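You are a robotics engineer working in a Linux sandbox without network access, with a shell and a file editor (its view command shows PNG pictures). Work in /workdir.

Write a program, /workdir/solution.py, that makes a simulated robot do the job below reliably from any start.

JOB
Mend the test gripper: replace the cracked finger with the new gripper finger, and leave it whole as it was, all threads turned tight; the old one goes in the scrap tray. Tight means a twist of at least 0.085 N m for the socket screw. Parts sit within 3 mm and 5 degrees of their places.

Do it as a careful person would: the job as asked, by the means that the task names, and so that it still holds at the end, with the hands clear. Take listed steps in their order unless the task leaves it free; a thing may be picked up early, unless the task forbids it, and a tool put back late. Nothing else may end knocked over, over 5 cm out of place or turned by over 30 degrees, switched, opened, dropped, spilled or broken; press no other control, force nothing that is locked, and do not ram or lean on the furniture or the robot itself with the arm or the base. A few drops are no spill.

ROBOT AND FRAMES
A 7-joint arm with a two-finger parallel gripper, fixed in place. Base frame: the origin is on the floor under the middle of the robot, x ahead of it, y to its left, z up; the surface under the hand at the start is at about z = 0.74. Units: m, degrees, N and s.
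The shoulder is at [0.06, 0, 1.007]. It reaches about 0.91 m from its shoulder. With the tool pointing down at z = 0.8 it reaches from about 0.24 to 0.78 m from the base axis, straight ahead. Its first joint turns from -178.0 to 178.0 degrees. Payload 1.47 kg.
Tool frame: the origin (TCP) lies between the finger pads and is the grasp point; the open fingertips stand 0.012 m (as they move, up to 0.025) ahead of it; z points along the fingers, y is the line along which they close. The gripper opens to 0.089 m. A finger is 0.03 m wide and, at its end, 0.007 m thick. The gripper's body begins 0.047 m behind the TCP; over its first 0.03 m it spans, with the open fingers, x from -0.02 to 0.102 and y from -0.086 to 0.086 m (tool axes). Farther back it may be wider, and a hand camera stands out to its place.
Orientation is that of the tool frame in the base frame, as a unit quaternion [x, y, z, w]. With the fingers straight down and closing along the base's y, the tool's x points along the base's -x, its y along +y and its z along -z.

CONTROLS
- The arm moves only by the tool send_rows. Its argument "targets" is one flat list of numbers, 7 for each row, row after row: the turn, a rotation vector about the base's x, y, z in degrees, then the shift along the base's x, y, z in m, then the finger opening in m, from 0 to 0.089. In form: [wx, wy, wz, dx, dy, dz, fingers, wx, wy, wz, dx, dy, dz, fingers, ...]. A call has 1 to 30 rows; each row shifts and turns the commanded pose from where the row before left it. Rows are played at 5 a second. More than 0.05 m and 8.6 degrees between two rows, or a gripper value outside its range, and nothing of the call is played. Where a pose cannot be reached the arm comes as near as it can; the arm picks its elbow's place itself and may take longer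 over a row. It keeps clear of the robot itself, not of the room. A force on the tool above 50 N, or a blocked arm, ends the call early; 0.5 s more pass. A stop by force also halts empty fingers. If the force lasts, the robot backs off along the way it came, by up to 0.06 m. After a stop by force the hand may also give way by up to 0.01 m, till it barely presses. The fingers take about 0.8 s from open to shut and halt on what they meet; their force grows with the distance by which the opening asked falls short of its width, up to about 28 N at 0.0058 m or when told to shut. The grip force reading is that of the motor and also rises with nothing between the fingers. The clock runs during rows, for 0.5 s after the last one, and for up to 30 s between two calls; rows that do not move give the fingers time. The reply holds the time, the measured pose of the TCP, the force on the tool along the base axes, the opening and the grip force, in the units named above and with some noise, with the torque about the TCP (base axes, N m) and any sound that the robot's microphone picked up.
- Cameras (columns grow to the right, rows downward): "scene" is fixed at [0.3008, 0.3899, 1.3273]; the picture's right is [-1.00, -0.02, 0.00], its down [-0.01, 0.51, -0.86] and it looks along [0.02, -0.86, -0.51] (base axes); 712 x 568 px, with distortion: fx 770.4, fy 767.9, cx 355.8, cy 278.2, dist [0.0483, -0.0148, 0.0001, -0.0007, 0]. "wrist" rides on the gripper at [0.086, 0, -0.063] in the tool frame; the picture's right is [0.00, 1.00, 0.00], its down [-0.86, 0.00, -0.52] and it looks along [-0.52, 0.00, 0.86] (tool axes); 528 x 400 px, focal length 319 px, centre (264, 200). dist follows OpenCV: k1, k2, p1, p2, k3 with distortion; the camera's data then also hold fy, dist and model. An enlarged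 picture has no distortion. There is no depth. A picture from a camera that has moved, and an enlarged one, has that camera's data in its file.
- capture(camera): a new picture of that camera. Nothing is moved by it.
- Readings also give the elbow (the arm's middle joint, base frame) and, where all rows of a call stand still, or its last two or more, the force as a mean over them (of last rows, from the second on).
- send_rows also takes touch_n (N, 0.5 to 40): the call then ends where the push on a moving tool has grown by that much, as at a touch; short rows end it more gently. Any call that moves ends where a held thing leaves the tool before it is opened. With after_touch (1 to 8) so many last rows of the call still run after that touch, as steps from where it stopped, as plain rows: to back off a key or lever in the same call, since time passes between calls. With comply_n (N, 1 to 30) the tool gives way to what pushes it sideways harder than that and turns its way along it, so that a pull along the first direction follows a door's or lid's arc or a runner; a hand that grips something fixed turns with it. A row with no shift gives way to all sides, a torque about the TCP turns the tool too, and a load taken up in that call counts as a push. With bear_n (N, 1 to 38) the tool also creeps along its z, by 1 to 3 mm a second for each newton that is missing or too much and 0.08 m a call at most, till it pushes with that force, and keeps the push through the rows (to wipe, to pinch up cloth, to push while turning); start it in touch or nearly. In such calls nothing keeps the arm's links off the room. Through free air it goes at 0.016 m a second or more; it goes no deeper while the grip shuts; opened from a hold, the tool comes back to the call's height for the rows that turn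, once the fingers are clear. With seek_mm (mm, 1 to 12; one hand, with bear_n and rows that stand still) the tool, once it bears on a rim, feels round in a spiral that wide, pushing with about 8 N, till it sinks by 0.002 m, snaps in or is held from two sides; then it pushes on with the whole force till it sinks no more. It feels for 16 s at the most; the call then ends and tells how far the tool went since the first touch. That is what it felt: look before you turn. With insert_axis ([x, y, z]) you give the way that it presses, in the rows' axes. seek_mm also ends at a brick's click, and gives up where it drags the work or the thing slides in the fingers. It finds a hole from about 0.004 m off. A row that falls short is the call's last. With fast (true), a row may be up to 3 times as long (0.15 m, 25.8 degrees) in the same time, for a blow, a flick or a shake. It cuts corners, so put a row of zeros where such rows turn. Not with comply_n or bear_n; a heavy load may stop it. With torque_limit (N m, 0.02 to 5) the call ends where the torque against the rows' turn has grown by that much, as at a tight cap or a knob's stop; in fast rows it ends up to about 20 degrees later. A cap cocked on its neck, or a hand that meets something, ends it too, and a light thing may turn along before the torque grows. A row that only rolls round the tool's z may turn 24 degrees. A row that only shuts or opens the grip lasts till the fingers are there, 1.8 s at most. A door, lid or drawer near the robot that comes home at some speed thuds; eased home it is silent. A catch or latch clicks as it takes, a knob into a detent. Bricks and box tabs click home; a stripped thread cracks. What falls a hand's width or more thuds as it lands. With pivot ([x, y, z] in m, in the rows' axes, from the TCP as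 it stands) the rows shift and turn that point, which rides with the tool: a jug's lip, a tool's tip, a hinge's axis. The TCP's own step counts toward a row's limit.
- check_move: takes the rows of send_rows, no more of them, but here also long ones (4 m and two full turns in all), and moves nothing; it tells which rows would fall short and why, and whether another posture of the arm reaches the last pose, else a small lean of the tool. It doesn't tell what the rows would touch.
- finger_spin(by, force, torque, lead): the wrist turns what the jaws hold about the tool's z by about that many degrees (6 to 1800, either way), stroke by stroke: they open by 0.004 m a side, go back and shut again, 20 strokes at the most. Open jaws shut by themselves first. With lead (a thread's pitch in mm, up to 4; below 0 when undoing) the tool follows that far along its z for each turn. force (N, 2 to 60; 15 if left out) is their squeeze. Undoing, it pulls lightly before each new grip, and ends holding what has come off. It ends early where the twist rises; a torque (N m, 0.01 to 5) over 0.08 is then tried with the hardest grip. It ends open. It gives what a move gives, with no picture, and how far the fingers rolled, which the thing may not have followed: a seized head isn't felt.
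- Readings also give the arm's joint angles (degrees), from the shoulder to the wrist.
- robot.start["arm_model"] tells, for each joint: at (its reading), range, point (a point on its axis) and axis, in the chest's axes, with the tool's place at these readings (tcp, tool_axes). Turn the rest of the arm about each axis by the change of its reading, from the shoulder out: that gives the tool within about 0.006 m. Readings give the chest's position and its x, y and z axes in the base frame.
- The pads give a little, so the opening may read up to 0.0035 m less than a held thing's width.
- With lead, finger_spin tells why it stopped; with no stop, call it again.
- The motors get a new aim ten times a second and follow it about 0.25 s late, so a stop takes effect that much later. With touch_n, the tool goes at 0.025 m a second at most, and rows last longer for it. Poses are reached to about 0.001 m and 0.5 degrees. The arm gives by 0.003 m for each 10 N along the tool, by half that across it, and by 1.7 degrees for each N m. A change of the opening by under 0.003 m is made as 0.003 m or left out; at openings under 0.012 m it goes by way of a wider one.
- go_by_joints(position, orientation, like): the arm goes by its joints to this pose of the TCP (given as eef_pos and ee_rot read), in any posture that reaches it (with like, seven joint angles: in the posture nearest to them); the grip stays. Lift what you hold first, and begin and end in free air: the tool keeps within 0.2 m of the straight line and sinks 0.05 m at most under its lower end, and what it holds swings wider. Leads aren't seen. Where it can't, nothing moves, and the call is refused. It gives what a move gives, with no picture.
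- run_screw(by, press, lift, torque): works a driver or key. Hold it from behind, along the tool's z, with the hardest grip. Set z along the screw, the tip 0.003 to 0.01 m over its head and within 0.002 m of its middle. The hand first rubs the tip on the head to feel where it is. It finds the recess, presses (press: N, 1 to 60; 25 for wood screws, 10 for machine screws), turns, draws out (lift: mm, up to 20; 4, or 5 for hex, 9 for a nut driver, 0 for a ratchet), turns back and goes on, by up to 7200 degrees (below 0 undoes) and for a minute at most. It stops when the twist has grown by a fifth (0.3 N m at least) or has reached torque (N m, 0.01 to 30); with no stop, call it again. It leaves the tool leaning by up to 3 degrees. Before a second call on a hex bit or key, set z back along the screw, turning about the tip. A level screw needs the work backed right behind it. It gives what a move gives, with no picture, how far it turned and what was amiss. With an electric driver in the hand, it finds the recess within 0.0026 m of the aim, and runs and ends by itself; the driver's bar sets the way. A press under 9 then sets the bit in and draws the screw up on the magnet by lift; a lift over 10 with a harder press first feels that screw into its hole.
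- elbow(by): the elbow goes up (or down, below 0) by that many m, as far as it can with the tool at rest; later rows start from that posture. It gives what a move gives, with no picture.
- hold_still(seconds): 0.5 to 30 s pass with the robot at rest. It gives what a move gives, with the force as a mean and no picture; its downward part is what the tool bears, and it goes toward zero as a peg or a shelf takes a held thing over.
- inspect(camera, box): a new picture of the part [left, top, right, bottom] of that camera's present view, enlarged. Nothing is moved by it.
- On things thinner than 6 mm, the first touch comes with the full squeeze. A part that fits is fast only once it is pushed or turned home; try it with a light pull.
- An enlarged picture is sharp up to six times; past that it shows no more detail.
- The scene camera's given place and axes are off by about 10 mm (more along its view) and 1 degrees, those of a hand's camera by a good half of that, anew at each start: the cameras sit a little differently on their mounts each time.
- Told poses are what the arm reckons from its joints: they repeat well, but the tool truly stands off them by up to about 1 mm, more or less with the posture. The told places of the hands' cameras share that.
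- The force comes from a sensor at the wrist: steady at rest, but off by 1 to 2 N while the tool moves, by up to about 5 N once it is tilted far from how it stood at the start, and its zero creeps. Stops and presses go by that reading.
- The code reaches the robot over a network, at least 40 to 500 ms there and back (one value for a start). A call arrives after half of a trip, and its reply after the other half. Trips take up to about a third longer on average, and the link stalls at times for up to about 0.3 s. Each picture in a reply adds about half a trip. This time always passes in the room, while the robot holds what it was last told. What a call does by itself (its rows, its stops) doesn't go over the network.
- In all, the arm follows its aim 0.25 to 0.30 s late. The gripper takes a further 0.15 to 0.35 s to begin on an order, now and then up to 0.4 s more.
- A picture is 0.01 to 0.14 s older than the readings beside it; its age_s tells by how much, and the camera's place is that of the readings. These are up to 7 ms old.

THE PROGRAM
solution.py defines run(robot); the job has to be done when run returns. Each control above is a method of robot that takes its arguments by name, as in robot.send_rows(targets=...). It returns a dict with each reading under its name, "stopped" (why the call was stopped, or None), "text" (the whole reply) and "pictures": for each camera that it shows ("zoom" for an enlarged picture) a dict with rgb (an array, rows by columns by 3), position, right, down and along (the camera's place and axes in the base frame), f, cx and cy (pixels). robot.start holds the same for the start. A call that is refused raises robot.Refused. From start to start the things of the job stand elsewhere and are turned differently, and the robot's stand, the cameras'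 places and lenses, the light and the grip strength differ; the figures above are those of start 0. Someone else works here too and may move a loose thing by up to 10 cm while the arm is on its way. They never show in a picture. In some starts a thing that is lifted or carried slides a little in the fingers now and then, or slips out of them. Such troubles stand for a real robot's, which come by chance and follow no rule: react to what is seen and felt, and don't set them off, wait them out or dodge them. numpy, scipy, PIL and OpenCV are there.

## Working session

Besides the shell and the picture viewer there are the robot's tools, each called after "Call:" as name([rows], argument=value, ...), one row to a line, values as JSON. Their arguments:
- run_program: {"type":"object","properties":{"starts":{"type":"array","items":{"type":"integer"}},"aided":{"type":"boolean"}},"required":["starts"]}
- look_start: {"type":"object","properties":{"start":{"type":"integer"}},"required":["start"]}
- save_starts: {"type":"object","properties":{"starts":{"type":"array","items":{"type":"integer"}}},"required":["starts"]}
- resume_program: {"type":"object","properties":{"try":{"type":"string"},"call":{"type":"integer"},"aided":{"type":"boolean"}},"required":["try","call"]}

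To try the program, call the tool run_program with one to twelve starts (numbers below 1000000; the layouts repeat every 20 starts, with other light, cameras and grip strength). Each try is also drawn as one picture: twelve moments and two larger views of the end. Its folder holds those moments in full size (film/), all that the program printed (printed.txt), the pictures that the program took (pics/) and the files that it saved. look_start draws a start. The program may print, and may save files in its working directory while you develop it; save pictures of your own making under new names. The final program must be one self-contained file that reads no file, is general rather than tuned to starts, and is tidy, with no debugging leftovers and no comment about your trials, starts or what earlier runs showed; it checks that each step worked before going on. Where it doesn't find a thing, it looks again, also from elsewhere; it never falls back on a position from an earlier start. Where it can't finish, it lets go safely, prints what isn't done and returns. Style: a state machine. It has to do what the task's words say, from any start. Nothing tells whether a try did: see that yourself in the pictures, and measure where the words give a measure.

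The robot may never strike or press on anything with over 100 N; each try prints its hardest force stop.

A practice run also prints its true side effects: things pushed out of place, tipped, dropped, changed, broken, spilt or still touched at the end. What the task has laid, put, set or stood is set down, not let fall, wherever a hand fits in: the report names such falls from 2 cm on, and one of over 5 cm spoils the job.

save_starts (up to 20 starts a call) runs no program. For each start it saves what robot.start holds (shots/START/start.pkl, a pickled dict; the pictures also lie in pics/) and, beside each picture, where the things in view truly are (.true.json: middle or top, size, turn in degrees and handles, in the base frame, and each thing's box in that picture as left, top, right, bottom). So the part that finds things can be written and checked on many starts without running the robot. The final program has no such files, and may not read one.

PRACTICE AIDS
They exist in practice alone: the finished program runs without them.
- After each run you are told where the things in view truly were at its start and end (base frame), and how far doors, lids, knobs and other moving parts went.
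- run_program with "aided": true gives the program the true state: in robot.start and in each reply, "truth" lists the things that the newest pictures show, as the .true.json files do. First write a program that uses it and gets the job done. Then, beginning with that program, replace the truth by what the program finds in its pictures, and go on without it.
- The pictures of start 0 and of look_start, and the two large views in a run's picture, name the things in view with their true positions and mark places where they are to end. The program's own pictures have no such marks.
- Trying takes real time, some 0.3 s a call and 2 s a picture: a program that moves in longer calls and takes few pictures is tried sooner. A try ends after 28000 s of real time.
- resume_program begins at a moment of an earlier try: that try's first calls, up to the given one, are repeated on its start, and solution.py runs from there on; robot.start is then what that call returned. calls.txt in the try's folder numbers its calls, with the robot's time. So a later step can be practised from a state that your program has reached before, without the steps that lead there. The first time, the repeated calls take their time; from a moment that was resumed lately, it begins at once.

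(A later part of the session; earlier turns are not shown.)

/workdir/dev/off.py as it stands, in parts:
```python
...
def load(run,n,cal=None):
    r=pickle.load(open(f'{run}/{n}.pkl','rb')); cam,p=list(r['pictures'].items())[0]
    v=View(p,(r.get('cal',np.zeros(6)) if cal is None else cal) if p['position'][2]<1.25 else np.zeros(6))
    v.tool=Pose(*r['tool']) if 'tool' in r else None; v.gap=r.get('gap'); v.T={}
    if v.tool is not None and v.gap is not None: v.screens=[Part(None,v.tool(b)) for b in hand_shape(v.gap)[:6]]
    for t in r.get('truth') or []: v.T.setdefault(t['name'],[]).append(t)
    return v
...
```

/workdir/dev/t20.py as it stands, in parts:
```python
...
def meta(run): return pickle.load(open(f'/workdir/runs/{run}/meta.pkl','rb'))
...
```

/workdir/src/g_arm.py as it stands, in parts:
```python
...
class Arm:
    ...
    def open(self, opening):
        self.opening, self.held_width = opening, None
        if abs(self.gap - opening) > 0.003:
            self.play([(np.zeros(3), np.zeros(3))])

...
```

```bash
cd /workdir; grep -n -A14 -m1 'Dropped' runs/030_start103/notes.txt | cut -c1-190; echo; sed -n '/FIT_NEW/,$p' runs/030_start107/notes.txt | cut -c1-170 | head -90; cat dev/fv.py
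```

```text
70:[203 t349] !! Dropped it slipped out of the fingers q0.94 s0.76
71-[203 t349] EMPTY_HAND
72-[210 t367] CHECK_THING
73-[215 t376]    spot the front screw [-87.2, -50.4, 6.0] y-41 n72
74-[219 t387]    locate the front screw mid [-84.0, -50.1, 5.0] up [-0.13, 0.98, 0.17] y-79.0 q0.83
75-[219 t387]    screw_place astray
76-[219 t387] FETCH_STRAY
77-[219 t387] !! Trouble the hand cannot get at the front screw q0.83 s0.38
78-[219 t387] FETCH_STRAY
79-[219 t387] !! Trouble the hand cannot get at the front screw q0.83 s0.38
80-[219 t387] FETCH_STRAY
81-[219 t387] !! Trouble the hand cannot get at the front screw q0.83 s0.38
82-[219 t387] FETCH_STRAY
83-[219 t387] !! Trouble the hand cannot get at the front screw q0.83 s0.38
84-[219 t387] FETCH_STRAY

[292 t489] FIT_NEW
[293 t491] !! Dropped it slipped out of the fingers q0.95 s0.35
[293 t491] CHECK_THING
[298 t499]    spot the new finger [-87.4, -120.8, 9.0] y-11 n1
[302 t508]    locate the new finger mid [-91.2, -120.5, 7.2] up [0.0, 0.01, 1.0] y-11.4 q0.88
[302 t508]    new_place bench
[302 t508] CHECK_THING
[306 t514]    locate the front screw mid [-68.2, -127.9, 10.7] up [0.0, 0.01, 1.0] y-11.5 q0.90
[306 t514]    screw_place new finger
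[306 t514] CHECK_THING
[311 t521] !! Trouble the rear screw is not where it seemed to be q0.59 s0.88
[311 t521] CHECK_THING
[316 t530]    spot the rear screw [-137.3, -104.7, 38.0] y117 n72
[320 t540] !! Trouble the rear screw is not where it seemed to be q0.41 s0.92
[320 t540] CHECK_THING
[326 t563]    spot the rear screw [-125.5, -108.3, 46.0] y117 n36
[330 t573] !! Trouble the rear screw is not where it seemed to be q0.30 s0.92
[330 t573] CHECK_THING
[335 t594]    spot the rear screw [-34.3, -128.2, 22.0] y41 n72
[341 t605] !! Trouble the rear screw is not where it seemed to be q0.44 s0.80
[341 t605] CHECK_THING
[346 t628]    spot the rear screw [-114.3, -113.7, 46.0] y111 n36
[350 t637] !! Trouble the rear screw is not where it seemed to be q0.34 s0.82
[350 t637] CHECK_THING
[355 t659]    spot the rear screw [-84.3, -119.1, 30.0] y123 n72
[360 t670] !! Trouble the rear screw is not where it seemed to be q0.31 s0.77
[360 t670] CHECK_THING
[365 t696]    spot the rear screw [-56.1, -125.1, 30.0] y45 n72
[370 t707]    locate the rear screw mid [-68.7, -128.7, 23.3] up [-0.09, 0.1, -0.99] y-165.8 q0.69
[370 t707]    screw_place astray
[370 t707] FETCH_STRAY
[380 t749] !! Trouble the fingers did not get hold of the rear screw q0.69 s0.78
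[380 t749] CHECK_THING
[385 t757]    locate the rear screw mid [-68.9, -129.1, 23.7] up [-0.01, -0.16, -0.99] y-27.1 q0.63
[385 t757]    screw_place astray
[385 t757] FETCH_STRAY
[391 t776] !! Trouble the fingers did not get hold of the rear screw q0.63 s0.78
[391 t776] CHECK_THING
[396 t785]    locate the rear screw mid [-68.6, -129.3, 23.4] up [-0.01, -0.18, -0.98] y-24.7 q0.64
[396 t785]    screw_place astray
[396 t785] FETCH_STRAY
[406 t808] !! Trouble the fingers did not get hold of the rear screw q0.64 s0.78
[406 t808] CHECK_THING
[411 t817]    locate the rear screw mid [-68.9, -129.3, 23.1] up [-0.01, -0.2, -0.98] y-21.4 q0.61
[411 t817]    screw_place astray
[411 t817] FETCH_STRAY
[419 t842] !! Trouble the fingers did not get hold of the rear screw q0.61 s0.78
[419 t842] CHECK_THING
[424 t852]    locate the rear screw mid [-69.0, -129.6, 23.1] up [-0.0, -0.22, -0.98] y-19.3 q0.66
[424 t852]    screw_place astray
[424 t852] FETCH_STRAY
[430 t876] !! Trouble the fingers did not get hold of the rear screw q0.66 s0.78
[430 t876] CHECK_THING
[435 t884]    locate the rear screw mid [-69.2, -129.5, 22.6] up [0.01, -0.23, -0.97] y-18.5 q0.61
[435 t884]    screw_place astray
[435 t884] FETCH_STRAY
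[444 t908] !! Trouble the fingers did not get hold of the rear screw q0.61 s0.78
[444 t908] CHECK_THING
[449 t917]    locate the rear screw mid [-69.0, -129.3, 23.1] up [0.01, -0.24, -0.97] y-20.9 q0.65
[449 t917]    screw_place astray
[449 t917] FETCH_STRAY
[456 t939] !! Trouble the fingers did not get hold of the rear screw q0.65 s0.78
[456 t939] CHECK_THING
[461 t949]    locate the rear screw mid [-69.1, -129.6, 22.5] up [0.0, -0.24, -0.97] y-22.6 q0.62
[461 t949]    screw_place astray
[461 t949] FETCH_STRAY
[468 t970] !! Trouble the fingers did not get hold of the rear screw q0.62 s0.78
[468 t970] CHECK_THING
[473 t978]    locate the rear screw mid [-69.2, -129.7, 23.1] up [0.0, -0.24, -0.97] y-22.7 q0.65
[473 t978]    screw_place astray
[473 t978] FETCH_STRAY
[481 t998] !! Trouble the fingers did not get hold of the rear screw q0.65 s0.78
[481 t998] CHECK_THING
[486 t1007]    locate the rear screw mid [-69.2, -129.7, 23.0] up [0.01, -0.25, -0.97] y-23.4 q0.66
[486 t1007]    screw_place astray
[486 t1007] FETCH_STRAY
[492 t1027] !! Trouble the fingers did not get hold of the rear screw q0.66 s0.78
[492 t1027] CLEAR_HAND
# fv.py RUN cols width n1 n2 ... : draws the last fit made with the picture of call n (n+ = best fit)
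exec(open('/workdir/dev/off.py').read())
def picture(run,n):
    m=pickle.load(open(f'/workdir/runs/{run}/meta.pkl','rb')); i=[l['n'] for l in m['looks']].index(n)
    return cv2.imread([f for f in sorted(glob.glob(f'/workdir/runs/{run}/pics/*.png'),key=lambda f:int(f.split('/')[-1].split('_')[0])) if '/000_' not in f and 'scene' not in f][i])
def view(run,n):
    m=pickle.load(open(f'/workdir/runs/{run}/meta.pkl','rb')); l=[l for l in m['looks'] if l['n']==n][0]
    v=View(dict(l['cam'],rgb=picture(run,n)[:,:,::-1]),l['cal']); v.tool=Pose(*l['tool']); v.meta=l; v.T={}
    v.screens=[Part(None,v.tool(b)) for b in hand_shape(l['gap'])[:6]]
    for t in l['truth'] or []: v.T.setdefault(t['name'],[]).append(t)
    return v
if __name__=='__main__':
    ims=[]; run=sys.argv[1]
    for a in sys.argv[4:]:
        if ':' in a: run,a=a.split(':')
        m=pickle.load(open(f'/workdir/runs/{run}/meta.pkl','rb'))
        n=int(a); im=cv2.resize(picture(run,n),None,fx=2,fy=2,interpolation=cv2.INTER_CUBIC)
        fs=[(f['share'],px) for f in m['fits'] for k,px in f['px'] if k==n]
        for f in fs[-3:]:
            for q in np.float32(f[1]): cv2.circle(im,tuple(int(round((c+0.5)*2-0.5)) for c in q),2,(0,255,255),-1)
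        cv2.putText(im,f"{run[4:]} {n} {fs[-1][0]:.2f}" if fs else f'{run[4:]} {n}',(8,36),0,1.2,(255,0,255),2); ims.append(im)
    mont('/workdir/dev/m.png',ims,int(sys.argv[2]),int(sys.argv[3]))
```

```bash
cd /workdir; cat src/h_zgrips.py; cat src/e_shapes.py
```

```text
# ---------------------------------------------------------------- ways of holding things

KEY_GRIP = Pose([0, 0, KEY_LENGTH], np.diag([1.0, -1.0, -1.0]))    # the usual hold: tool frame in the key's frame
SCREW_GRIPS = dict(zip(HOLES, (-0.003, 0.002)))     # where along the pads each screw is held, clear of its neighbours
ANY_PITCH = (0, 20, 45, -20)


def standing(pose, degrees):
    return pose.R[2, 2] > np.cos(np.radians(degrees))


def levelled(rod, up=UP):
    """The pose of a screw or the key, rolled about its own axis so that its x axis is level."""
    x = np.cross(rod.R[:, 2], up) + 0.01 * rod.R[:, 0]
    return Pose(rod.p, np.column_stack([unit(x), np.cross(rod.R[:, 2], unit(x)), rod.R[:, 2]]))


def key_grip(key, flip=0, pitch=0):
    """The tool's pose for holding the key by its handle."""
    return key * KEY_GRIP * Pose(np.zeros(3), turn(UP, flip) @ turn([0, 1, 0], pitch))


def handle_grips(key, yaw):
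    """All such poses, the upright ones first, and of those the one that heads nearest to yaw."""
    flips = sorted((0, 180), key=lambda flip: abs(wrap(key.yaw + flip - yaw)))
    return [key_grip(key, flip, pitch) for pitch in (0, 10, 15, 20, 25, -10) for flip in flips]


def finger_grip(finger, x=-0.041, flip=0, pitch=0):
    """The tool's pose for holding a finger by its sides, high enough to clear the channel's walls."""
    tips = finger(x, 0, 0.01) + (PAD * abs(np.sin(np.radians(pitch))) - (0.003 if x < -0.027 else 0.006)) * UP
    return holding(tips, (0, 0, FINGERTIP), finger.yaw + flip, pitch)


def screw_grip(finger, x):
    """The tool's pose for holding a screw that stands free in a finger's hole."""
    return holding(finger(x, 0, TANG + 0.0012), (SCREW_GRIPS[x], 0, FINGERTIP), finger.yaw)


def pinches(points, yaws, width, inset, pitches=ANY_PITCH):
    """Grips (pose, width) on some points, `inset` from the pads' edges. Pitched pads use their lower corner."""
    return [(holding(point, (x, 0, FINGERTIP - inset), yaw + flip, pitch), width) for pitch in pitches
            for x in ((0, inset - PAD, PAD - inset) if pitch == 0 else [np.sign(pitch) * (inset - PAD)])
            for point, yaw, flip in product(points, yaws, (0, 180))]


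def finger_grips(finger):
    spots = (-0.041, -0.01, 0.012) if abs(finger.R[2, 2]) > 0.7 else (-0.041, -0.055, -0.03)
    return [(finger_grip(finger, x, flip, pitch), FINGER_WIDTH)
            for pitch, x, flip in product((0, 15, 30), spots, (0, 180))]


def raising_key_grips(key):
    """Grips with which the key can be stood up."""
    if standing(key, 45):
        return [(pose, HANDLE_WIDTH) for pose in handle_grips(key, 0)]
    return pinches([key(0, 0, 0.054)], [key.yaw + 90], SHAFT_WIDTH, 0.005, (45, 55, 35))


def moving_key_grips(key):
    """Grips with which the key can at least be moved: on its shaft, and along and across its handle."""
    def off_the_neck(grip):
        x, _, z = grip[0].local(key(0, 0, KEY_LENGTH - 0.021))
        return abs(x) > PAD + 0.003 or z > FINGERTIP + 0.005

    shaft = [key(0, 0, z) for z in (0.05, 0.058, 0.04, 0.03, 0.02, 0.01, 0.004)]
    ends = [key(x, 0, KEY_LENGTH) for x in (-0.024, 0.024)]
    return (list(filter(off_the_neck, pinches(shaft, [key.yaw + 90], SHAFT_WIDTH, 0.005)))
            + pinches([key(0, 0, KEY_LENGTH)], [key.yaw + 90], HANDLE_LENGTH, 0.008)
            + pinches(ends, [key.yaw], HANDLE_HEIGHT, 0.006, [0])[:4] * int(abs(key.R[2, 2]) < 0.4))


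def raising_screw_grips(screw):
    """Grips with which a screw can be stood up."""
    head = screw(0, 0, SCREW_LENGTH - HEAD / 4)
    if standing(screw, 20):
        return pinches([head], range(0, 180, 15), HEAD_WIDTH, 0.005, [0])[:24]
    return pinches([head], [screw.yaw + 90], HEAD_WIDTH, 0.004, (65, 60))


def moving_screw_grips(screw):
    """Grips with which a screw can at least be moved: across it, or from end to end."""
    if abs(screw.R[2, 2]) > 0.9:
        return pinches([screw(0, 0, 0.005)], range(0, 180, 30), SHANK_WIDTH, 0.005)
    return (pinches([screw(0, 0, SCREW_LENGTH - HEAD / 2)], [screw.yaw + 90], HEAD_WIDTH, 0.004)
            + pinches([screw(0, 0, SCREW_LENGTH / 2)], [screw.yaw], SCREW_LENGTH, 0.0035, (0, 15, -15)))

# ---------------------------------------------------------------- the things' shapes

def key_shape():
    """The T-handled key: origin at its tip, z up the shaft, x along the handle."""
    shaft = np.r_[prism(0.0028, (0.0006, KEY_LENGTH), 6, start=30), prism(0.0023, [0], 6, start=30)]
    neck = np.r_[prism(0.007, [KEY_LENGTH - 0.008], 12), prism(0.0045, [KEY_LENGTH - 0.021], 12)]
    handle = rounded_box((HANDLE_LENGTH / 2, HANDLE_WIDTH / 2, HANDLE_HEIGHT / 2), 0.004, KEY_LENGTH)
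    return [Part("red", handle), Part("dark", shaft), Part(None, neck)]


def screw_shape(x=0.0, z=0.0):
    """A screw, head and shank: its tip stands at (x, 0, z)."""
    top = z + SCREW_LENGTH
    shank = np.r_[prism(SHANK_WIDTH / 2, (z + 0.0006, top - HEAD), at=(x, 0)), prism(0.0024, [z], at=(x, 0))]
    head = np.r_[prism(HEAD_WIDTH / 2, (top - HEAD + 0.0005, top - 0.0006), at=(x, 0)),
                 prism(HEAD_WIDTH / 2 - 0.0005, (top - HEAD, top), at=(x, 0))]
    return [Part("dark", head), Part("steel", shank)]


def finger_shape(pad_look, screws=(), hang=0.0):
    """A gripper finger: origin on its foot between the holes, x towards the tang's end, the pad on the +y side."""
    plan = [(-0.027, -0.0098), (-0.040, -0.0098), (-0.0993, 0.0045), (-0.0993, 0.0098), (-0.027, 0.0098)]
    parts = [Part(None, box((-0.027, 0.025), (-0.01, 0.01), (0, TANG))),
             Part(None, [(x, y, z) for x, y in plan for z in (0, 0.02)]),
             Part("steel", box((-0.027, 0.0248), (-0.0098, 0.0098), [TANG])),
             Part("steel", box([0.025], (-0.0098, 0.0098), (0.0003, TANG))),
             Part("steel", [(x, y, 0.02) for x, y in plan]),
             Part(pad_look, box((-0.098, -0.060), (0.0098, 0.0148), (0.001, 0.019)))]
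    for x in HOLES:
        parts += screw_shape(x, -hang) if x in screws else [Part("steel", prism(0.0034, [TANG], at=(x, 0)))]
    return parts


def block_shape():
    """The key's block: origin on the bench under its middle, x towards the key's hole."""
    holes = [Part("dark", prism(0.0035, [BLOCK_TOP], at=(x, 0))) for x in (KEY_HOLE, -0.010, -0.036)]
    return holes + [Part(look, box((-0.052, 0.052), (-0.024, 0.024), z))
                    for look, z in (("red", (0, BLOCK_TOP)), ("steel", [BLOCK_TOP]))]


def tray_shape():
    corners = [prism(radius, [z], 12, at=(x, y)) for radius, z in ((0.005, 0), (0.007, 0.027))
               for x in (-0.067, 0.067) for y in (-0.042, 0.042)]
    return [Part("red", np.concatenate(corners))]


def tray_bulk():
    """The tray's floor and its four walls."""
    walls = [box(side * np.array([0.070, 0.074]), (-0.049, 0.049), (0, 0.027)) for side in (1, -1)]
    walls += [box((-0.074, 0.074), side * np.array([0.045, 0.049]), (0, 0.027)) for side in (1, -1)]
    return [Part(None, corners) for corners in walls + [box((-0.074, 0.074), (-0.049, 0.049), (0, 0.003))]]


def gripper_shape():
    """The test gripper without the finger: origin on the bench between the screws, x towards its black body."""
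    solids = [box((-0.106, 0.134), (-0.046, 0.114), (0, 0.005)),
              box((0.030, 0.075), (-0.021, 0.089), (0, 0.052)),
              box((0.075, 0.125), (-0.002, 0.070), (0, 0.067)),
              box((-0.100, 0.030), (0.056, 0.080), (0.028, 0.048)),
              box((-0.025, 0.030), (-0.013, 0.013), (0, 0.028)),
              box((-0.003, 0.030), (-0.022, 0.092), (0, 0.014)),
              box((-0.091, -0.079), (-0.014, 0.082), (0, 0.028))]
    solids += [prism(0.005, (0, 0.014), 8, at) for at in product((-0.096, 0.124), (-0.036, 0.104))]
    return [Part("steel", box((-0.106, 0.134), (-0.046, 0.114), [0.006]))] + [Part(None, corners) for corners in solids]


def leaflet_shape(fronts):
    """The room left to the leaflet, in the test gripper's frame: strips that each lean back from a front on."""
    return [Part(None, box((front + 0.03 * i, 0.45), (y - 0.03, y + 0.03), (0, 0.06 + 0.065 * i)))
            for y, front in zip(np.linspace(-0.27, 0.27, LEAFLET_STRIPS), fronts) for i in range(4)]


def hand_shape(gap):
    """The robot's hand in the tool frame, as boxes: three for each finger, then the body and the camera."""
    tip, boxes = np.interp(gap, [0.035, 0.05, 0.07, OPEN], [FINGERTIP, 0.0235, 0.019, 0.012]), []
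    for side in (-1, 1):
        boxes += [box((-0.0155, 0.0155), side * (gap / 2 + np.array([0, 0.007])), (tip - 0.045, tip)),
                  box((-0.013, 0.013), side * (gap / 2 + np.array([0.005, 0.016])), (tip - 0.06, tip - 0.012)),
                  box((-0.016, 0.016), side * np.array([gap / 2, max(0.06, gap / 2 + 0.042)]), (-0.07, tip - 0.05))]
    return boxes + [box((-0.026, 0.026), (-0.052, 0.052), (-0.14, -0.047)),
                    box((0.03, 0.104), (-0.02, 0.02), (-0.1, -0.047)),
                    box((-0.06, 0.04), (-0.045, 0.045), (-0.14, -0.085))]


def ringed(colour, half, gap, z):
    """Marks for a rectangle of one colour with none of it round about."""
    (x, y), near, far = half, gap, gap + 0.01
    sides = [((-x - far, -x - near), (-y, y)), ((x + near, x + far), (-y, y)),
             ((-x, x), (-y - far, -y - near)), ((-x, x), (y + near, y + far))]
    return [(colour, 3, (-x, x), (-y, y), z)] + [(colour, -0.5, xs, ys, z) for xs, ys in sides]


GRIPPER_MARKS = [("bench", -2, (-0.104, 0.132), (-0.044, 0.112), 0.006),
                 ("bench", 0.7, (-0.135, -0.112), (-0.044, 0.112), 0.0),
                 ("bench", 0.7, (-0.104, 0.132), (0.120, 0.145), 0.0),
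                 ("bench", 0.7, (-0.104, 0.132), (-0.075, -0.052), 0.0),
                 ("dark", 1.5, (0.032, 0.073), (-0.019, 0.087), 0.052),
                 ("dark", 1, (-0.060, 0.030), (0.061, 0.077), 0.048),
                 ("dark", -0.5, (0.089, 0.103), (0.0, 0.068), 0.066),
                 ("blue", 0.5, (-0.097, -0.062), (0.054, 0.060), 0.048),
                 ("red", 1, (-0.090, 0.048), (0.160, 0.248), 0.015)]
FINGER_MARKS = [("blue", 2, (-0.097, -0.061), (0.010, 0.015), 0.018),
                ("bench", -1, (-0.026, 0.024), (-0.008, 0.008), 0.010),
                ("bench", -1, (-0.065, -0.028), (-0.004, 0.008), 0.020),
                ("bench", 0.5, (-0.100, 0.025), (-0.026, -0.014), 0.010),
                ("bench", 0.5, (-0.055, 0.025), (0.014, 0.026), 0.010),
                ("bench", 0.3, (0.029, 0.040), (-0.010, 0.010), 0.010)]
BLOCK_MARKS = ringed("cream", (0.050, 0.022), 0.008, BLOCK_TOP)
STOWED_KEY_MARKS = [("red", 1.5, (KEY_HOLE - 0.006, KEY_HOLE + 0.006), (-0.024, 0.024), KEY_REST + KEY_LENGTH)]
TRAY_MARKS = ringed("red", (0.072, 0.047), 0.008, 0.028)

# How a fallen thing is searched for: the colour and half size of the patch that it makes, the point of it that is
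# in the middle of that patch, the headings, tilts and rolls that it may have there, and how wide a view it needs.
# And how it is laid anew: pairs of its roll when let go and at rest, and the free margin that it needs.
Fall = namedtuple("Fall", "colour half middle yaws tilts rolls span layings margin")
KEY_FALL = Fall("red", (0.024, 0.007), (0, 0, KEY_LENGTH), [0], (0, -20, 20, -45, 45), range(0, 360, 12), 0.24,
                [(side * roll, side * 90) for roll in (90, 115, 140, 65, 50) for side in (1, -1)], 0.01)
SCREW_FALL = Fall("changed", (0.0035, 0.0035), (0, 0, 0.017), range(0, 360, 20), [0], (0, 50, 82, 180), 0.06,
                  [(side * roll, side * 82) for roll in (82, 105, 130, 60) for side in (1, -1)], 0.022)
FINGER_FALL = Fall("changed", (0.055, 0.008), (-0.035, 0, 0.009), (0, 180), (0, -14, 14), (0, 90, 180, 270), 0.2,
                   [(0, 0), (43, 0), (-43, 0), (90, 90), (-90, -90), (133, 90), (-133, -90), (180, 180)], 0.01)
```

```bash
cd /workdir; export OMP_NUM_THREADS=1; python3 - <<'E'
import pickle
for r in ('030_start103','030_start107'):
    m=pickle.load(open(f'runs/{r}/meta.pkl','rb')); print([l['n'] for l in m['looks'] if (l['n']>203 if '103' in r else 293<l['n']<345)])
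E
python3 dev/fv.py 030_start107 3 500 308 311 030_start103:217 030_start103:219 030_start107:300 030_start107:302
```

```text
[213, 215, 217, 219]
[296, 298, 300, 302, 304, 306, 308, 311, 314, 316, 318, 320, 323, 326, 328, 330, 333, 335, 338, 341, 344]
```

View /workdir/dev/m.png

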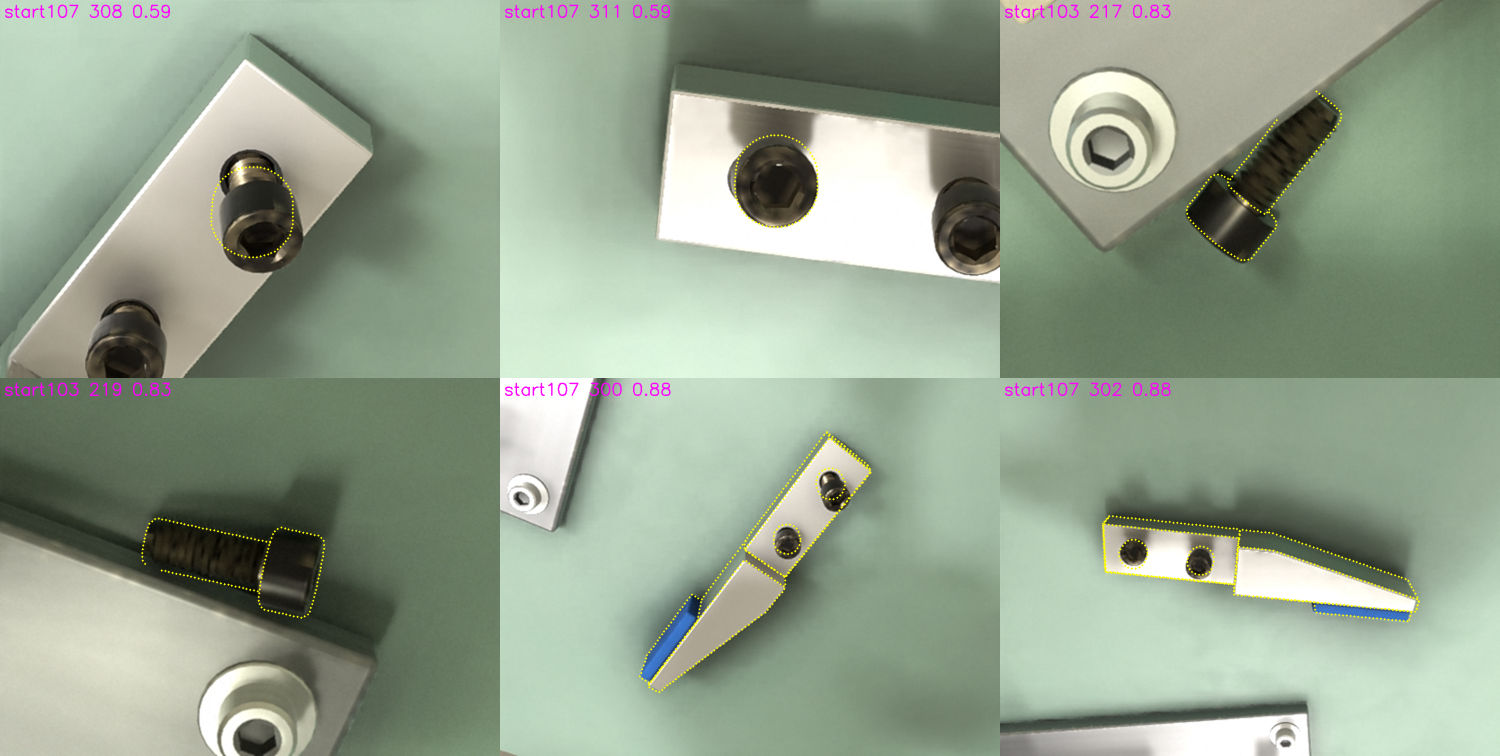

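```bash
cd /workdir; sed -n '/^def fit_shape/,$p' src/d_fit.py; cat dev/rec.py; cat dev/mkex.py; cat dev/drops.py | head -30
```

```text
def fit_shape(views, parts, place, count, reach, prior=None, in_view=0.0):
    """Moves a shape onto the edges that the views show.

    place(x) gives its pose for `count` numbers that start at 0, and prior(x) may add misfits in m. The edges are
    looked for within `reach` (m) at first. Gives the pose and the share of the visible outline that lies on
    edges; if less of the outline than `in_view` is visible, that counts against it.
    """
    x = np.zeros(count)
    spans = [reach, reach]
    while spans[-1] > 0.0008:
        spans.append(spans[-1] * 0.6)
    for span in spans:
        pose, seen, whole = place(x), [], 0
        for view in views:
            for look, points, normals in outline(view, pose, parts):
                whole, visible = whole + len(points), view.shows(pose(points))
                if not visible.any():
                    continue
                points, normals = points[visible], normals[visible]
                pixel = np.median(view.pose.local(pose(points))[:, 2]) / view.f
                at = view.project(pose(points))
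                out, strength = find_edges(view, look, at, normals, max(2.0, span / pixel))
                weight = np.clip(strength / 0.08 - 0.3, 0, 1)
                seen.append((view, points, normals, (at * normals).sum(1) + out, weight, pixel))
        if not seen:
            return pose, 0.0

        def misfit(x):
            pose = place(x)
            return np.concatenate([((view.project(pose(points)) * normals).sum(1) - edge) * pixel
                                   for view, points, normals, edge, _, pixel in seen])

        def slopes(function):
            return np.column_stack([(function(x + d) - function(x)) / 1e-5 for d in np.eye(count) * 1e-5])

        weight = np.concatenate([s[4] for s in seen])
        off, slope = misfit(x), slopes(misfit)
        extra, extra_slope = (prior(x), slopes(prior)) if prior else (np.zeros(0), np.zeros((0, count)))
        change = np.zeros(count)
        for _ in range(6):
            w = weight / (1 + ((off + slope @ change) / (span / 4)) ** 2)
            normal = slope.T @ (slope * w[:, None]) + extra_slope.T @ extra_slope + 1e-5 * np.eye(count)
            change = -np.linalg.solve(normal, slope.T @ (w * off) + extra_slope.T @ extra)
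        x = x + change
    size = np.linalg.norm(np.ptp(np.concatenate([part.corners for part in parts]), axis=0))
    limit = np.concatenate([np.full(len(s[1]), max(0.0004, 0.006 * size, 1.2 * s[5])) for s in seen])
    return place(x), np.sum((np.abs(misfit(x)) < limit) & (weight > 0.3)) / max(len(limit), 60, in_view * whole)


def fit_best(views, parts, places, count, reach, prior=None):
    """fit_shape from several starts; gives the fit with most of its outline on edges."""
    return max((fit_shape(views, parts, place, count, reach, prior) for place in places), key=lambda fit: fit[1])


def fit_freely(views, parts, starts, rounds, possible):
    """Fits a shape in all six directions from some poses, and then again and again from round about the best fits.

    Only fits with a `possible` pose count.
    """
    corners = np.concatenate([part.corners for part in parts])
    middle = Pose((corners.min(0) + corners.max(0)) / 2, np.eye(3))
    size, random = np.linalg.norm(np.ptp(corners, axis=0)), np.random.default_rng(0)
    stiffness = np.array([0.02, 0.02, 0.02, 0, 0, 0])

    def fit(start):
        pose, share = fit_shape(views, parts, lambda x: (start * middle).nudged(x) * middle.inverse(), 6,
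                                0.002 + 0.03 * size, lambda x: stiffness * x, 0.55)
        return (pose, share) if possible(pose) else (start, 0.0)

    fits = sorted(map(fit, starts), key=lambda fit: -fit[1])
    for _ in range(rounds):
        if fits[0][1] > 0.85:
            break
        hops = random.normal(0, [0.15] * 3 + [0.06 * size] * 3, (40, 6))
        starts = [(pose * middle).nudged(hop) * middle.inverse() for (pose, _), hop in zip(cycle(fits[:5]), hops)]
        fits = sorted(fits + [fit(start) for start in starts], key=lambda fit: -fit[1])
    return fits[0]


def run_end(evidence):
    """Index at which a run of positive evidence ends."""
    return int(np.cumsum(np.clip(evidence, -0.2, 0.2)).argmax())
# recovery planning coverage: rec.py kind count layouts...   kind = slip|screw|key|old|new
src=open('/workdir/dev/dry.py').read().rsplit('for n in',1)[0]; exec(src)
import copy,io,contextlib
from multiprocessing import Pool
kind,count=sys.argv[1],int(sys.argv[2]); FRONT,REAR=HOLES
Bot.hold_still=lambda s,seconds: s.reply()
def settle(j,thing,p,yaw,roll):
    sk=Skyline(j.others(thing),0); sk.heights[sk.heights<BENCH+0.0061]+=0
    pts=np.concatenate([cloud([q.corners]) if kind!='screw' else q.corners for q in thing.shape if q.walls is not None]); com={'key':[0,0,0.07],'screw':[0,0,0.0125],'slip':[0,0,0.0125]}.get(kind,[-0.04,0,0.009])
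    best=None
    for d in (range(-60,61,3) if kind=='key' else range(-15,16,3) if kind in('old','new') else [0]):
        R=turn(UP,yaw)@(turn([1,0,0],roll+d) if kind not in('old','new') else turn([0,1,0],d)@turn([1,0,0],roll)); P=Pose(p-R@com,R); P=P.shifted(-sk.headroom(P(pts))*UP)
        if best is None or P(com)[2]<best(com)[2]: best=P
    return best,best(com)[2]-BENCH
def one(n):
    rnd=np.random.default_rng(n); out=[]
    with contextlib.redirect_stdout(io.StringIO()): j,bot=dry(n,{'key':'take_screw','screw':'take_screw','slip':'take_screw','old':'take_old','new':'take_new'}[kind])
    thing={'key':j.key,'screw':j.screws[FRONT],'slip':j.screws[FRONT],'old':j.old,'new':j.new}[kind]
    saved=[(t,t.pose,t.place,t.shape) for t in j.things]; P0=bot.P
    for i in range(count):
        for t,pose,place,shape in saved: t.pose,t.place,t.shape=pose,place,shape
        j.held=j.arm.held_width=None; bot.P=P0; j.arm.note(bot.reply()); bot.bad=[]
        if kind in('screw','slip') and i%2: thing=j.screws[REAR]; j.screws[FRONT].place='new finger'; j.screws[FRONT].pose=None; j.new.shape=finger_shape('blue',[FRONT])
        elif kind in('screw','slip'): thing=j.screws[FRONT]
        goal={'key':j.block.pose.p,'old':j.tray.pose.p}.get(kind,j.new.pose.p)
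        while True:
            p=j.frame.p+rnd.uniform(0,1)*(goal-j.frame.p)+rnd.normal(0,float(__import__('os').environ.get('SIG',0.035)),3)*[1,1,0]
            if __import__('os').environ.get('NEAR'): p=j.frame(*rnd.normal([-0.01,0.02],0.06),0)
            roll={'key':[90],'screw':[82,82,82,180],'slip':[82]}.get(kind,[0,0,90,-90,180]); pose,h=settle(j,thing,p,rnd.uniform(-180,180),rnd.choice(roll))
            if h<{'screw':0.016,'key':0.06}.get(kind,0.03) and j.frame.local(pose(thing.corners))[:,0].min()>-0.23 and j.frame.local(pose(thing.corners))[:,1].min()>-0.325: break
        if kind=='slip':
            bot.P=Pose(p+0.08*UP,tool_down(j.frame.yaw)); bot.gap=bot.width=j.arm.opening=0.0001; j.arm.note(bot.reply()); thing.place='slipped'; thing.fell_at=p
        else: thing.pose,thing.place=pose,'unknown'
        seq=[]; state=j.plan; where=np.round(j.frame.local(pose((thing.corners.min(0)+thing.corners.max(0))/2))*1000).astype(int).tolist(); t0=time.time()
        try:
            while state.__name__ in('plan','check_thing','fetch_stray','stow_key','insert_screw','scrap_old','turn_new','empty_hand','fetch_new') and len(seq)<12:
                bot.tag=state.__name__; state=state()
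                if bot.tag=='empty_hand':
                    pose=thing.pose=thing.lying(bot.P.p*[1,1,0]+BENCH*UP+bot.P.R[:,0]*rnd.normal(0,0.008),bot.P.yaw+rnd.choice([90,-90])+rnd.normal(0,10),82); where=np.round(j.frame.local(pose.p)*1000).astype(int).tolist()
                if bot.tag not in('plan','check_thing'): seq.append(bot.tag[:5])
            res='ok' if len(seq)<12 else 'loop'
        except Trouble as e: res=f'{bot.tag} {e} '+str([f.name+str(f.lineno) for f in traceback.extract_tb(e.__traceback__)][1:-1])
        if __import__("os").environ.get("V"): print(n,where,np.round(pose.R[2],1),seq,res,f"{time.time()-t0:.0f}s",flush=True)
        out.append((res,len(seq),len(bot.bad),f"{n} {where} y{wrap(pose.yaw-j.frame.yaw):.0f} up{np.round(pose.R[2],1).tolist()} {seq} {res} {bot.bad[:1]} nbad {len(bot.bad)} {time.time()-t0:.0f}s",time.time()-t0))
    return out
with Pool(2) as pool: R=sum(pool.map(one,list(map(int,sys.argv[3:])) or range(20),1),[])
print(kind,Counter(r[0] for r in R),Counter(r[1] for r in R if r[0]=='ok'),'bad',sum(r[2]>0 for r in R),'tmax %.0f'%max(r[4] for r in R))
for r in [r for r in R if r[0]!='ok' or r[2] or r[4]>30][:int(__import__('os').environ.get('N',14))]: print(r[3][:260])
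# mkex.py RUN body.py : solution.py = src + dev tail + state of RUN + experiment body
exec(open('/workdir/dev/off.py').read())
import os
run=sys.argv[1]; m=pickle.load(open(f'/workdir/runs/{run}/meta.pkl','rb')); l=m['looks'][-1]
st=pickle.load(open('/workdir/shots/0/start.pkl','rb'))
os.system('/workdir/dev/build.sh')
s=open('/workdir/solution.py').read()
s+=f"\nFRAME=Pose({l['frame'][0].tolist()},{l['frame'][1].tolist()}); CAL=np.array({l['cal'].tolist()})\n"+f"MODEL={json.loads(json.dumps(st['arm_model'],default=lambda x:np.asarray(x).tolist()))}\n"+open(sys.argv[2]).read()
open('/workdir/solution.py','w').write(s)
# where dropped things went
exec(open('/workdir/dev/off.py').read())
for run in sorted(glob.glob(f'/workdir/runs/{sys.argv[1]}*')):
    L=[json.loads(l) for l in open(run+'/log.jsonl')]
    m=pickle.load(open(run+'/meta.pkl','rb')); fr=[l['frame'] for l in m['looks'] if l['frame']]
    if not fr: continue
    F=Pose(*fr[-1])
    for i,e in enumerate(L):
        r=e['reply']
        if 'left the tool' in r.get('text',''):
            print(run[-12:],e['n'],e['tag'],'tcp',np.round(F.local(r['eef_pos'])*1000),r['text'][:0])
            seen={}
            for e2 in L[i+1:i+25]:
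                for t in e2['reply'].get('truth',[]) or []:
                    if t['name'] in('socket screw','hex key','gripper finger'): seen[(t['name'],tuple(np.round(F.local(t['centre'])*200)))]=(e2['n'],t['name'],np.round(F.local(t['centre'])*1000).tolist(),t.get('tilt'),round(wrap(t['yaw']-F.yaw)))
            for v in seen.values(): print('    ',v)
```

```bash
cd /workdir; export OMP_NUM_THREADS=1; for d in runs/0{17,18,19,20,21,22,23,24,25,29,30}_*; do awk -v d=${d#runs/} '/Dropped/{f=1; tag=last} /^\[[0-9]+ t[0-9]+\] [A-Z_]+$/{last=$3} f&&/locate/{s=$0; sub(/.*locate /,"",s); sub(/true.*tilt [^ ]* /,"",s); print d, tag, s; f=0}' $d/notes.txt; done | sort -k2,2 | awk '{$1=substr($1,1,3) substr($1,10)}1' | cut -c1-110 | awk '{k=$2; n[k]++} /screw/{print} END{for(k in n) print k, n[k]}'; time N=12 python3 dev/rec.py screw 6
```

```text
0182 INSERT_SCREW the rear screw mid [-166.8, 98.8, 4.0] up [0.09, 0.99, 0.13] y-8.8 q0.86
01947 INSERT_SCREW the rear screw mid [26.0, -29.6, 113.4] up [-0.13, 0.91, 0.4] y178.3 q0.69
02026 INSERT_SCREW the rear screw mid [-181.0, 10.0, 2.7] up [-0.0, 0.98, 0.19] y-77.0 q0.85
02146 INSERT_SCREW the rear screw mid [-171.4, 23.3, 3.5] up [0.0, 0.99, 0.16] y169.0 q0.85
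0215 INSERT_SCREW the rear screw mid [-171.7, 7.7, 4.4] up [0.2, 0.93, 0.32] y-166.3 q0.86
02376 INSERT_SCREW the front screw mid [-173.0, 116.7, 3.3] up [-0.14, 0.97, 0.21] y2.4 q0.92
02996 INSERT_SCREW the rear screw mid [19.4, -37.9, 19.0] up [-0.01, 0.03, -1.0] y-5.4 q0.86
02998 INSERT_SCREW the front screw mid [-168.2, 122.4, 4.1] up [-0.29, 0.9, 0.32] y-17.2 q0.86
030103 INSERT_SCREW the front screw mid [-84.0, -50.1, 5.0] up [-0.13, 0.98, 0.17] y-79.0 q0.83
01819 TAKE_SCREW the rear screw mid [13.2, -0.1, 38.0] up [0.0, -0.0, 1.0] y-0.1 q0.92
UNDO 3
TURN_NEW 6
TAKE_SCREW 1
TAKE_NEW 1
TAKE_KEY 3
FIT_NEW 4
STOW_KEY 2
SCRAP_OLD 3
FETCH_STRAY 1
TIGHTEN 3
INSERT_SCREW 9
TAKE_OLD 3
screw Counter({'ok': 98, "fetch_stray the hand cannot get at the rear screw ['fetch_stray475']": 11, "fetch_stray the hand cannot get at the front screw ['fetch_stray475']": 11}) Counter({3: 96, 2: 2}) bad 3 tmax 11
0 [-51, -62, 4] y-72 up[0.0, 1.0, 0.1] ['fetch', 'fetch', 'inser'] ok [('fetch_stray', [-0.118, -0.132, 0.011], None, 'yaw', 158, 'z', [0.05, 0.13, -0.99], 'r', np.float64(0.466), 'w', np.float64(0.453), 0)] nbad 1 11s
2 [-32, 44, 10] y20 up[0.0, 1.0, 0.1] [] fetch_stray the hand cannot get at the rear screw ['fetch_stray475'] [] nbad 0 5s
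3 [-96, -57, 4] y-84 up[0.0, 1.0, 0.1] ['fetch', 'fetch', 'inser'] ok [('fetch_stray', [-0.176, 0.157, 0.048], None, 'yaw', 164, 'z', [-0.2, 0.21, -0.96], 'r', np.float64(0.429), 'w', np.float64(0.489), 0)] nbad 16 5s
3 [-60, -17, 10] y-55 up[0.0, 1.0, 0.1] [] fetch_stray the hand cannot get at the rear screw ['fetch_stray475'] [] nbad 0 5s
4 [-85, -151, 4] y84 up[0.0, 1.0, 0.1] [] fetch_stray the hand cannot get at the front screw ['fetch_stray475'] [] nbad 0 8s
5 [-98, -138, 4] y154 up[0.0, 1.0, 0.1] [] fetch_stray the hand cannot get at the front screw ['fetch_stray475'] [] nbad 0 8s
5 [-31, -43, 10] y10 up[0.0, 1.0, 0.1] [] fetch_stray the hand cannot get at the rear screw ['fetch_stray475'] [] nbad 0 8s
5 [-62, -97, 4] y-127 up[0.0, 1.0, 0.1] [] fetch_stray the hand cannot get at the front screw ['fetch_stray475'] [] nbad 0 8s
5 [-67, -155, 4] y-143 up[0.0, 1.0, 0.1] [] fetch_stray the hand cannot get at the rear screw ['fetch_stray475'] [] nbad 0 9s
5 [-66, -73, 4] y-111 up[0.0, 1.0, 0.1] [] fetch_stray the hand cannot get at the front screw ['fetch_stray475'] [] nbad 0 9s
5 [-58, -163, 4] y140 up[0.0, 1.0, 0.1] [] fetch_stray the hand cannot get at the rear screw ['fetch_stray475'] [] nbad 0 9s
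8 [-1, -26, 10] y-93 up[0.0, 1.0, 0.1] [] fetch_stray the hand cannot get at the rear screw ['fetch_stray475'] [] nbad 0 6s
real	7m54.957s
user	15m18.371s
sys	0m1.487s
```

```bash
cd /workdir; export OMP_NUM_THREADS=1; cp -r src dev/src_030; cat dev/ed.py; ls -t dev/ex*.py | head -3; cat dev/ex_fit.py | head -30; sed -n 215,222p runs/030_start103/calls.txt; grep -n "def holding" -A6 src/*.py
```

```text
def sub(p,a,b,n=1):
    s=open(p).read(); assert s.count(a)>=1,(p,a); s=s.replace(a,b) if n==0 else s.replace(a,b,n); open(p,'w').write(s)
def between(p,a,b,new):
    s=open(p).read(); i=s.index(a); j=s.index(b,i) if b else len(s); open(p,'w').write(s[:i]+new+s[j:])
def append(p,new): open(p,'a').write(new)
A,B,D,E,F,G,H,I,J=('/workdir/src/'+x+'.py' for x in('a_head','b_base','d_fit','e_shapes','f_find','g_arm','h_place','i_key','j_job'))
dev/ex_fit.py
dev/exl.py
dev/ex10.py
def run(robot):
    global JOB
    R = Logged(robot)
    R.start = dict(R.start); R.start.setdefault('arm_model', MODEL); R.start.update(robot.hold_still(seconds=0.5)); R.start['pictures'] = robot.capture(camera='wrist')['pictures']
    j = JOB = Job(R); j.eye.error = CAL; j.gripper.pose = j.leaflet.pose = FRAME
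    arm = j.arm; arm.opening = SHUT; arm.held_width = FINGER_WIDTH
    j.new.shape = finger_shape("blue", HOLES, hang=FREE); j.held = j.new; j.hold = finger_grip(j.seat).inverse() * j.seat
    seat = j.seat
    def st():
        t = DEV['T']['gripper finger'][0]; p = FRAME.local(arm.pose.p) * 1000
        return f"z{p[2]:.1f} u{p[0]:.1f} t{t['tilt']} F{np.round(DEV['last']['ft_force'] @ FRAME.R).astype(int).tolist()} T{arm.torque[2]}"
    def wig(steps, n=2, force=5):
        arm.play([(np.array([0, 0, s[2] / n]), seat.R[:, :2] @ s[:2] * 0.0012 / n) for s in steps for _ in range(n)], bear_n=force, insert_axis=[0, 0, -1])
    A = [(0, 1, 0), (0, -1, 0), (0, -1, 0), (-1, 0, 0), (0, 1, 0), (0, 1, 0), (0, -1, 0), (1, 0, 0), (0, 0, 0)]
    Y = [(0, 0, 1.5), (0, 0, -1.5), (0, 0, -1.5), (0, 0, 1.5), (0, 0, 0)]
    U = [(-1, 0, 0), (-1, 0, 0), (0, 0, 0), (1, 0, 0), (1, 0, 0), (0, 0, 0)]
    try:
        for du, dv, dy in [(-1, 0, 0), (-2.5, 0, 0), (-4, 0, 0), (-5, 0.5, 0), (-2.5, 1, 0), (-2.5, -1, 0), (-2.5, -1, 1), (-4, 1, -1), (-2.5, 1.5, 1), (-3, -1.5, -1), (1.5, 0, 0), (-4, 0, 0), (-2.5, 0, 1.5), (-2.5, 0, 0)]:
            above = Pose.flat(seat(du / 1000, dv / 1000, 0), seat.yaw + dy)
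            j.travel(j.tool_for(above.shifted((FREE + HOVER) * UP))); j.settle(above.shifted((FREE + HOVER) * UP))
            o = []
            for k in range(3):
                n = DEV['n']; j.press_home()
                T = DEV['T']; t = T['gripper finger'][0]
                o.append(f"n{n} u{FRAME.local(t['centre'])[0] * 1000:.1f} z{t['centre'][2]} t{t['tilt']} s{[s['tilt'] for s in T['socket screw']]}")
                j.new.pose = seat; arm.open(0.035)
                arm.settle(finger_grip(seat).shifted(0.02 * UP)); arm.move(finger_grip(seat).shifted(0.002 * UP), step=0.004, touch=4); j.grasp(j.new, FINGER_WIDTH)
                if t['tilt'] == 0 and not any(s['tilt'] for s in T['socket screw']): break
                lifted = arm.aim.shifted(0.004 * UP)
                arm.move(lifted, lifted.shifted(-(SHORT + 0.001) * seat.R[:, 0]))
215 375.9 s capture
216 382.8 s send_rows
217 382.9 s inspect
218 387.4 s send_rows
219 387.5 s inspect
220 418.5 s send_rows
221 421.6 s send_rows
src/b_base.py:68:def holding(point, ahead, yaw, pitch=0.0):
src/b_base.py-69-    """The tool's pose that brings a point of the tool frame to a point of the room."""
src/b_base.py-70-    R = tool_down(yaw, pitch)
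src/b_base.py-71-    return Pose(point - R @ ahead, R)
src/b_base.py-72-
src/b_base.py-73-
src/b_base.py-74-class View:
```

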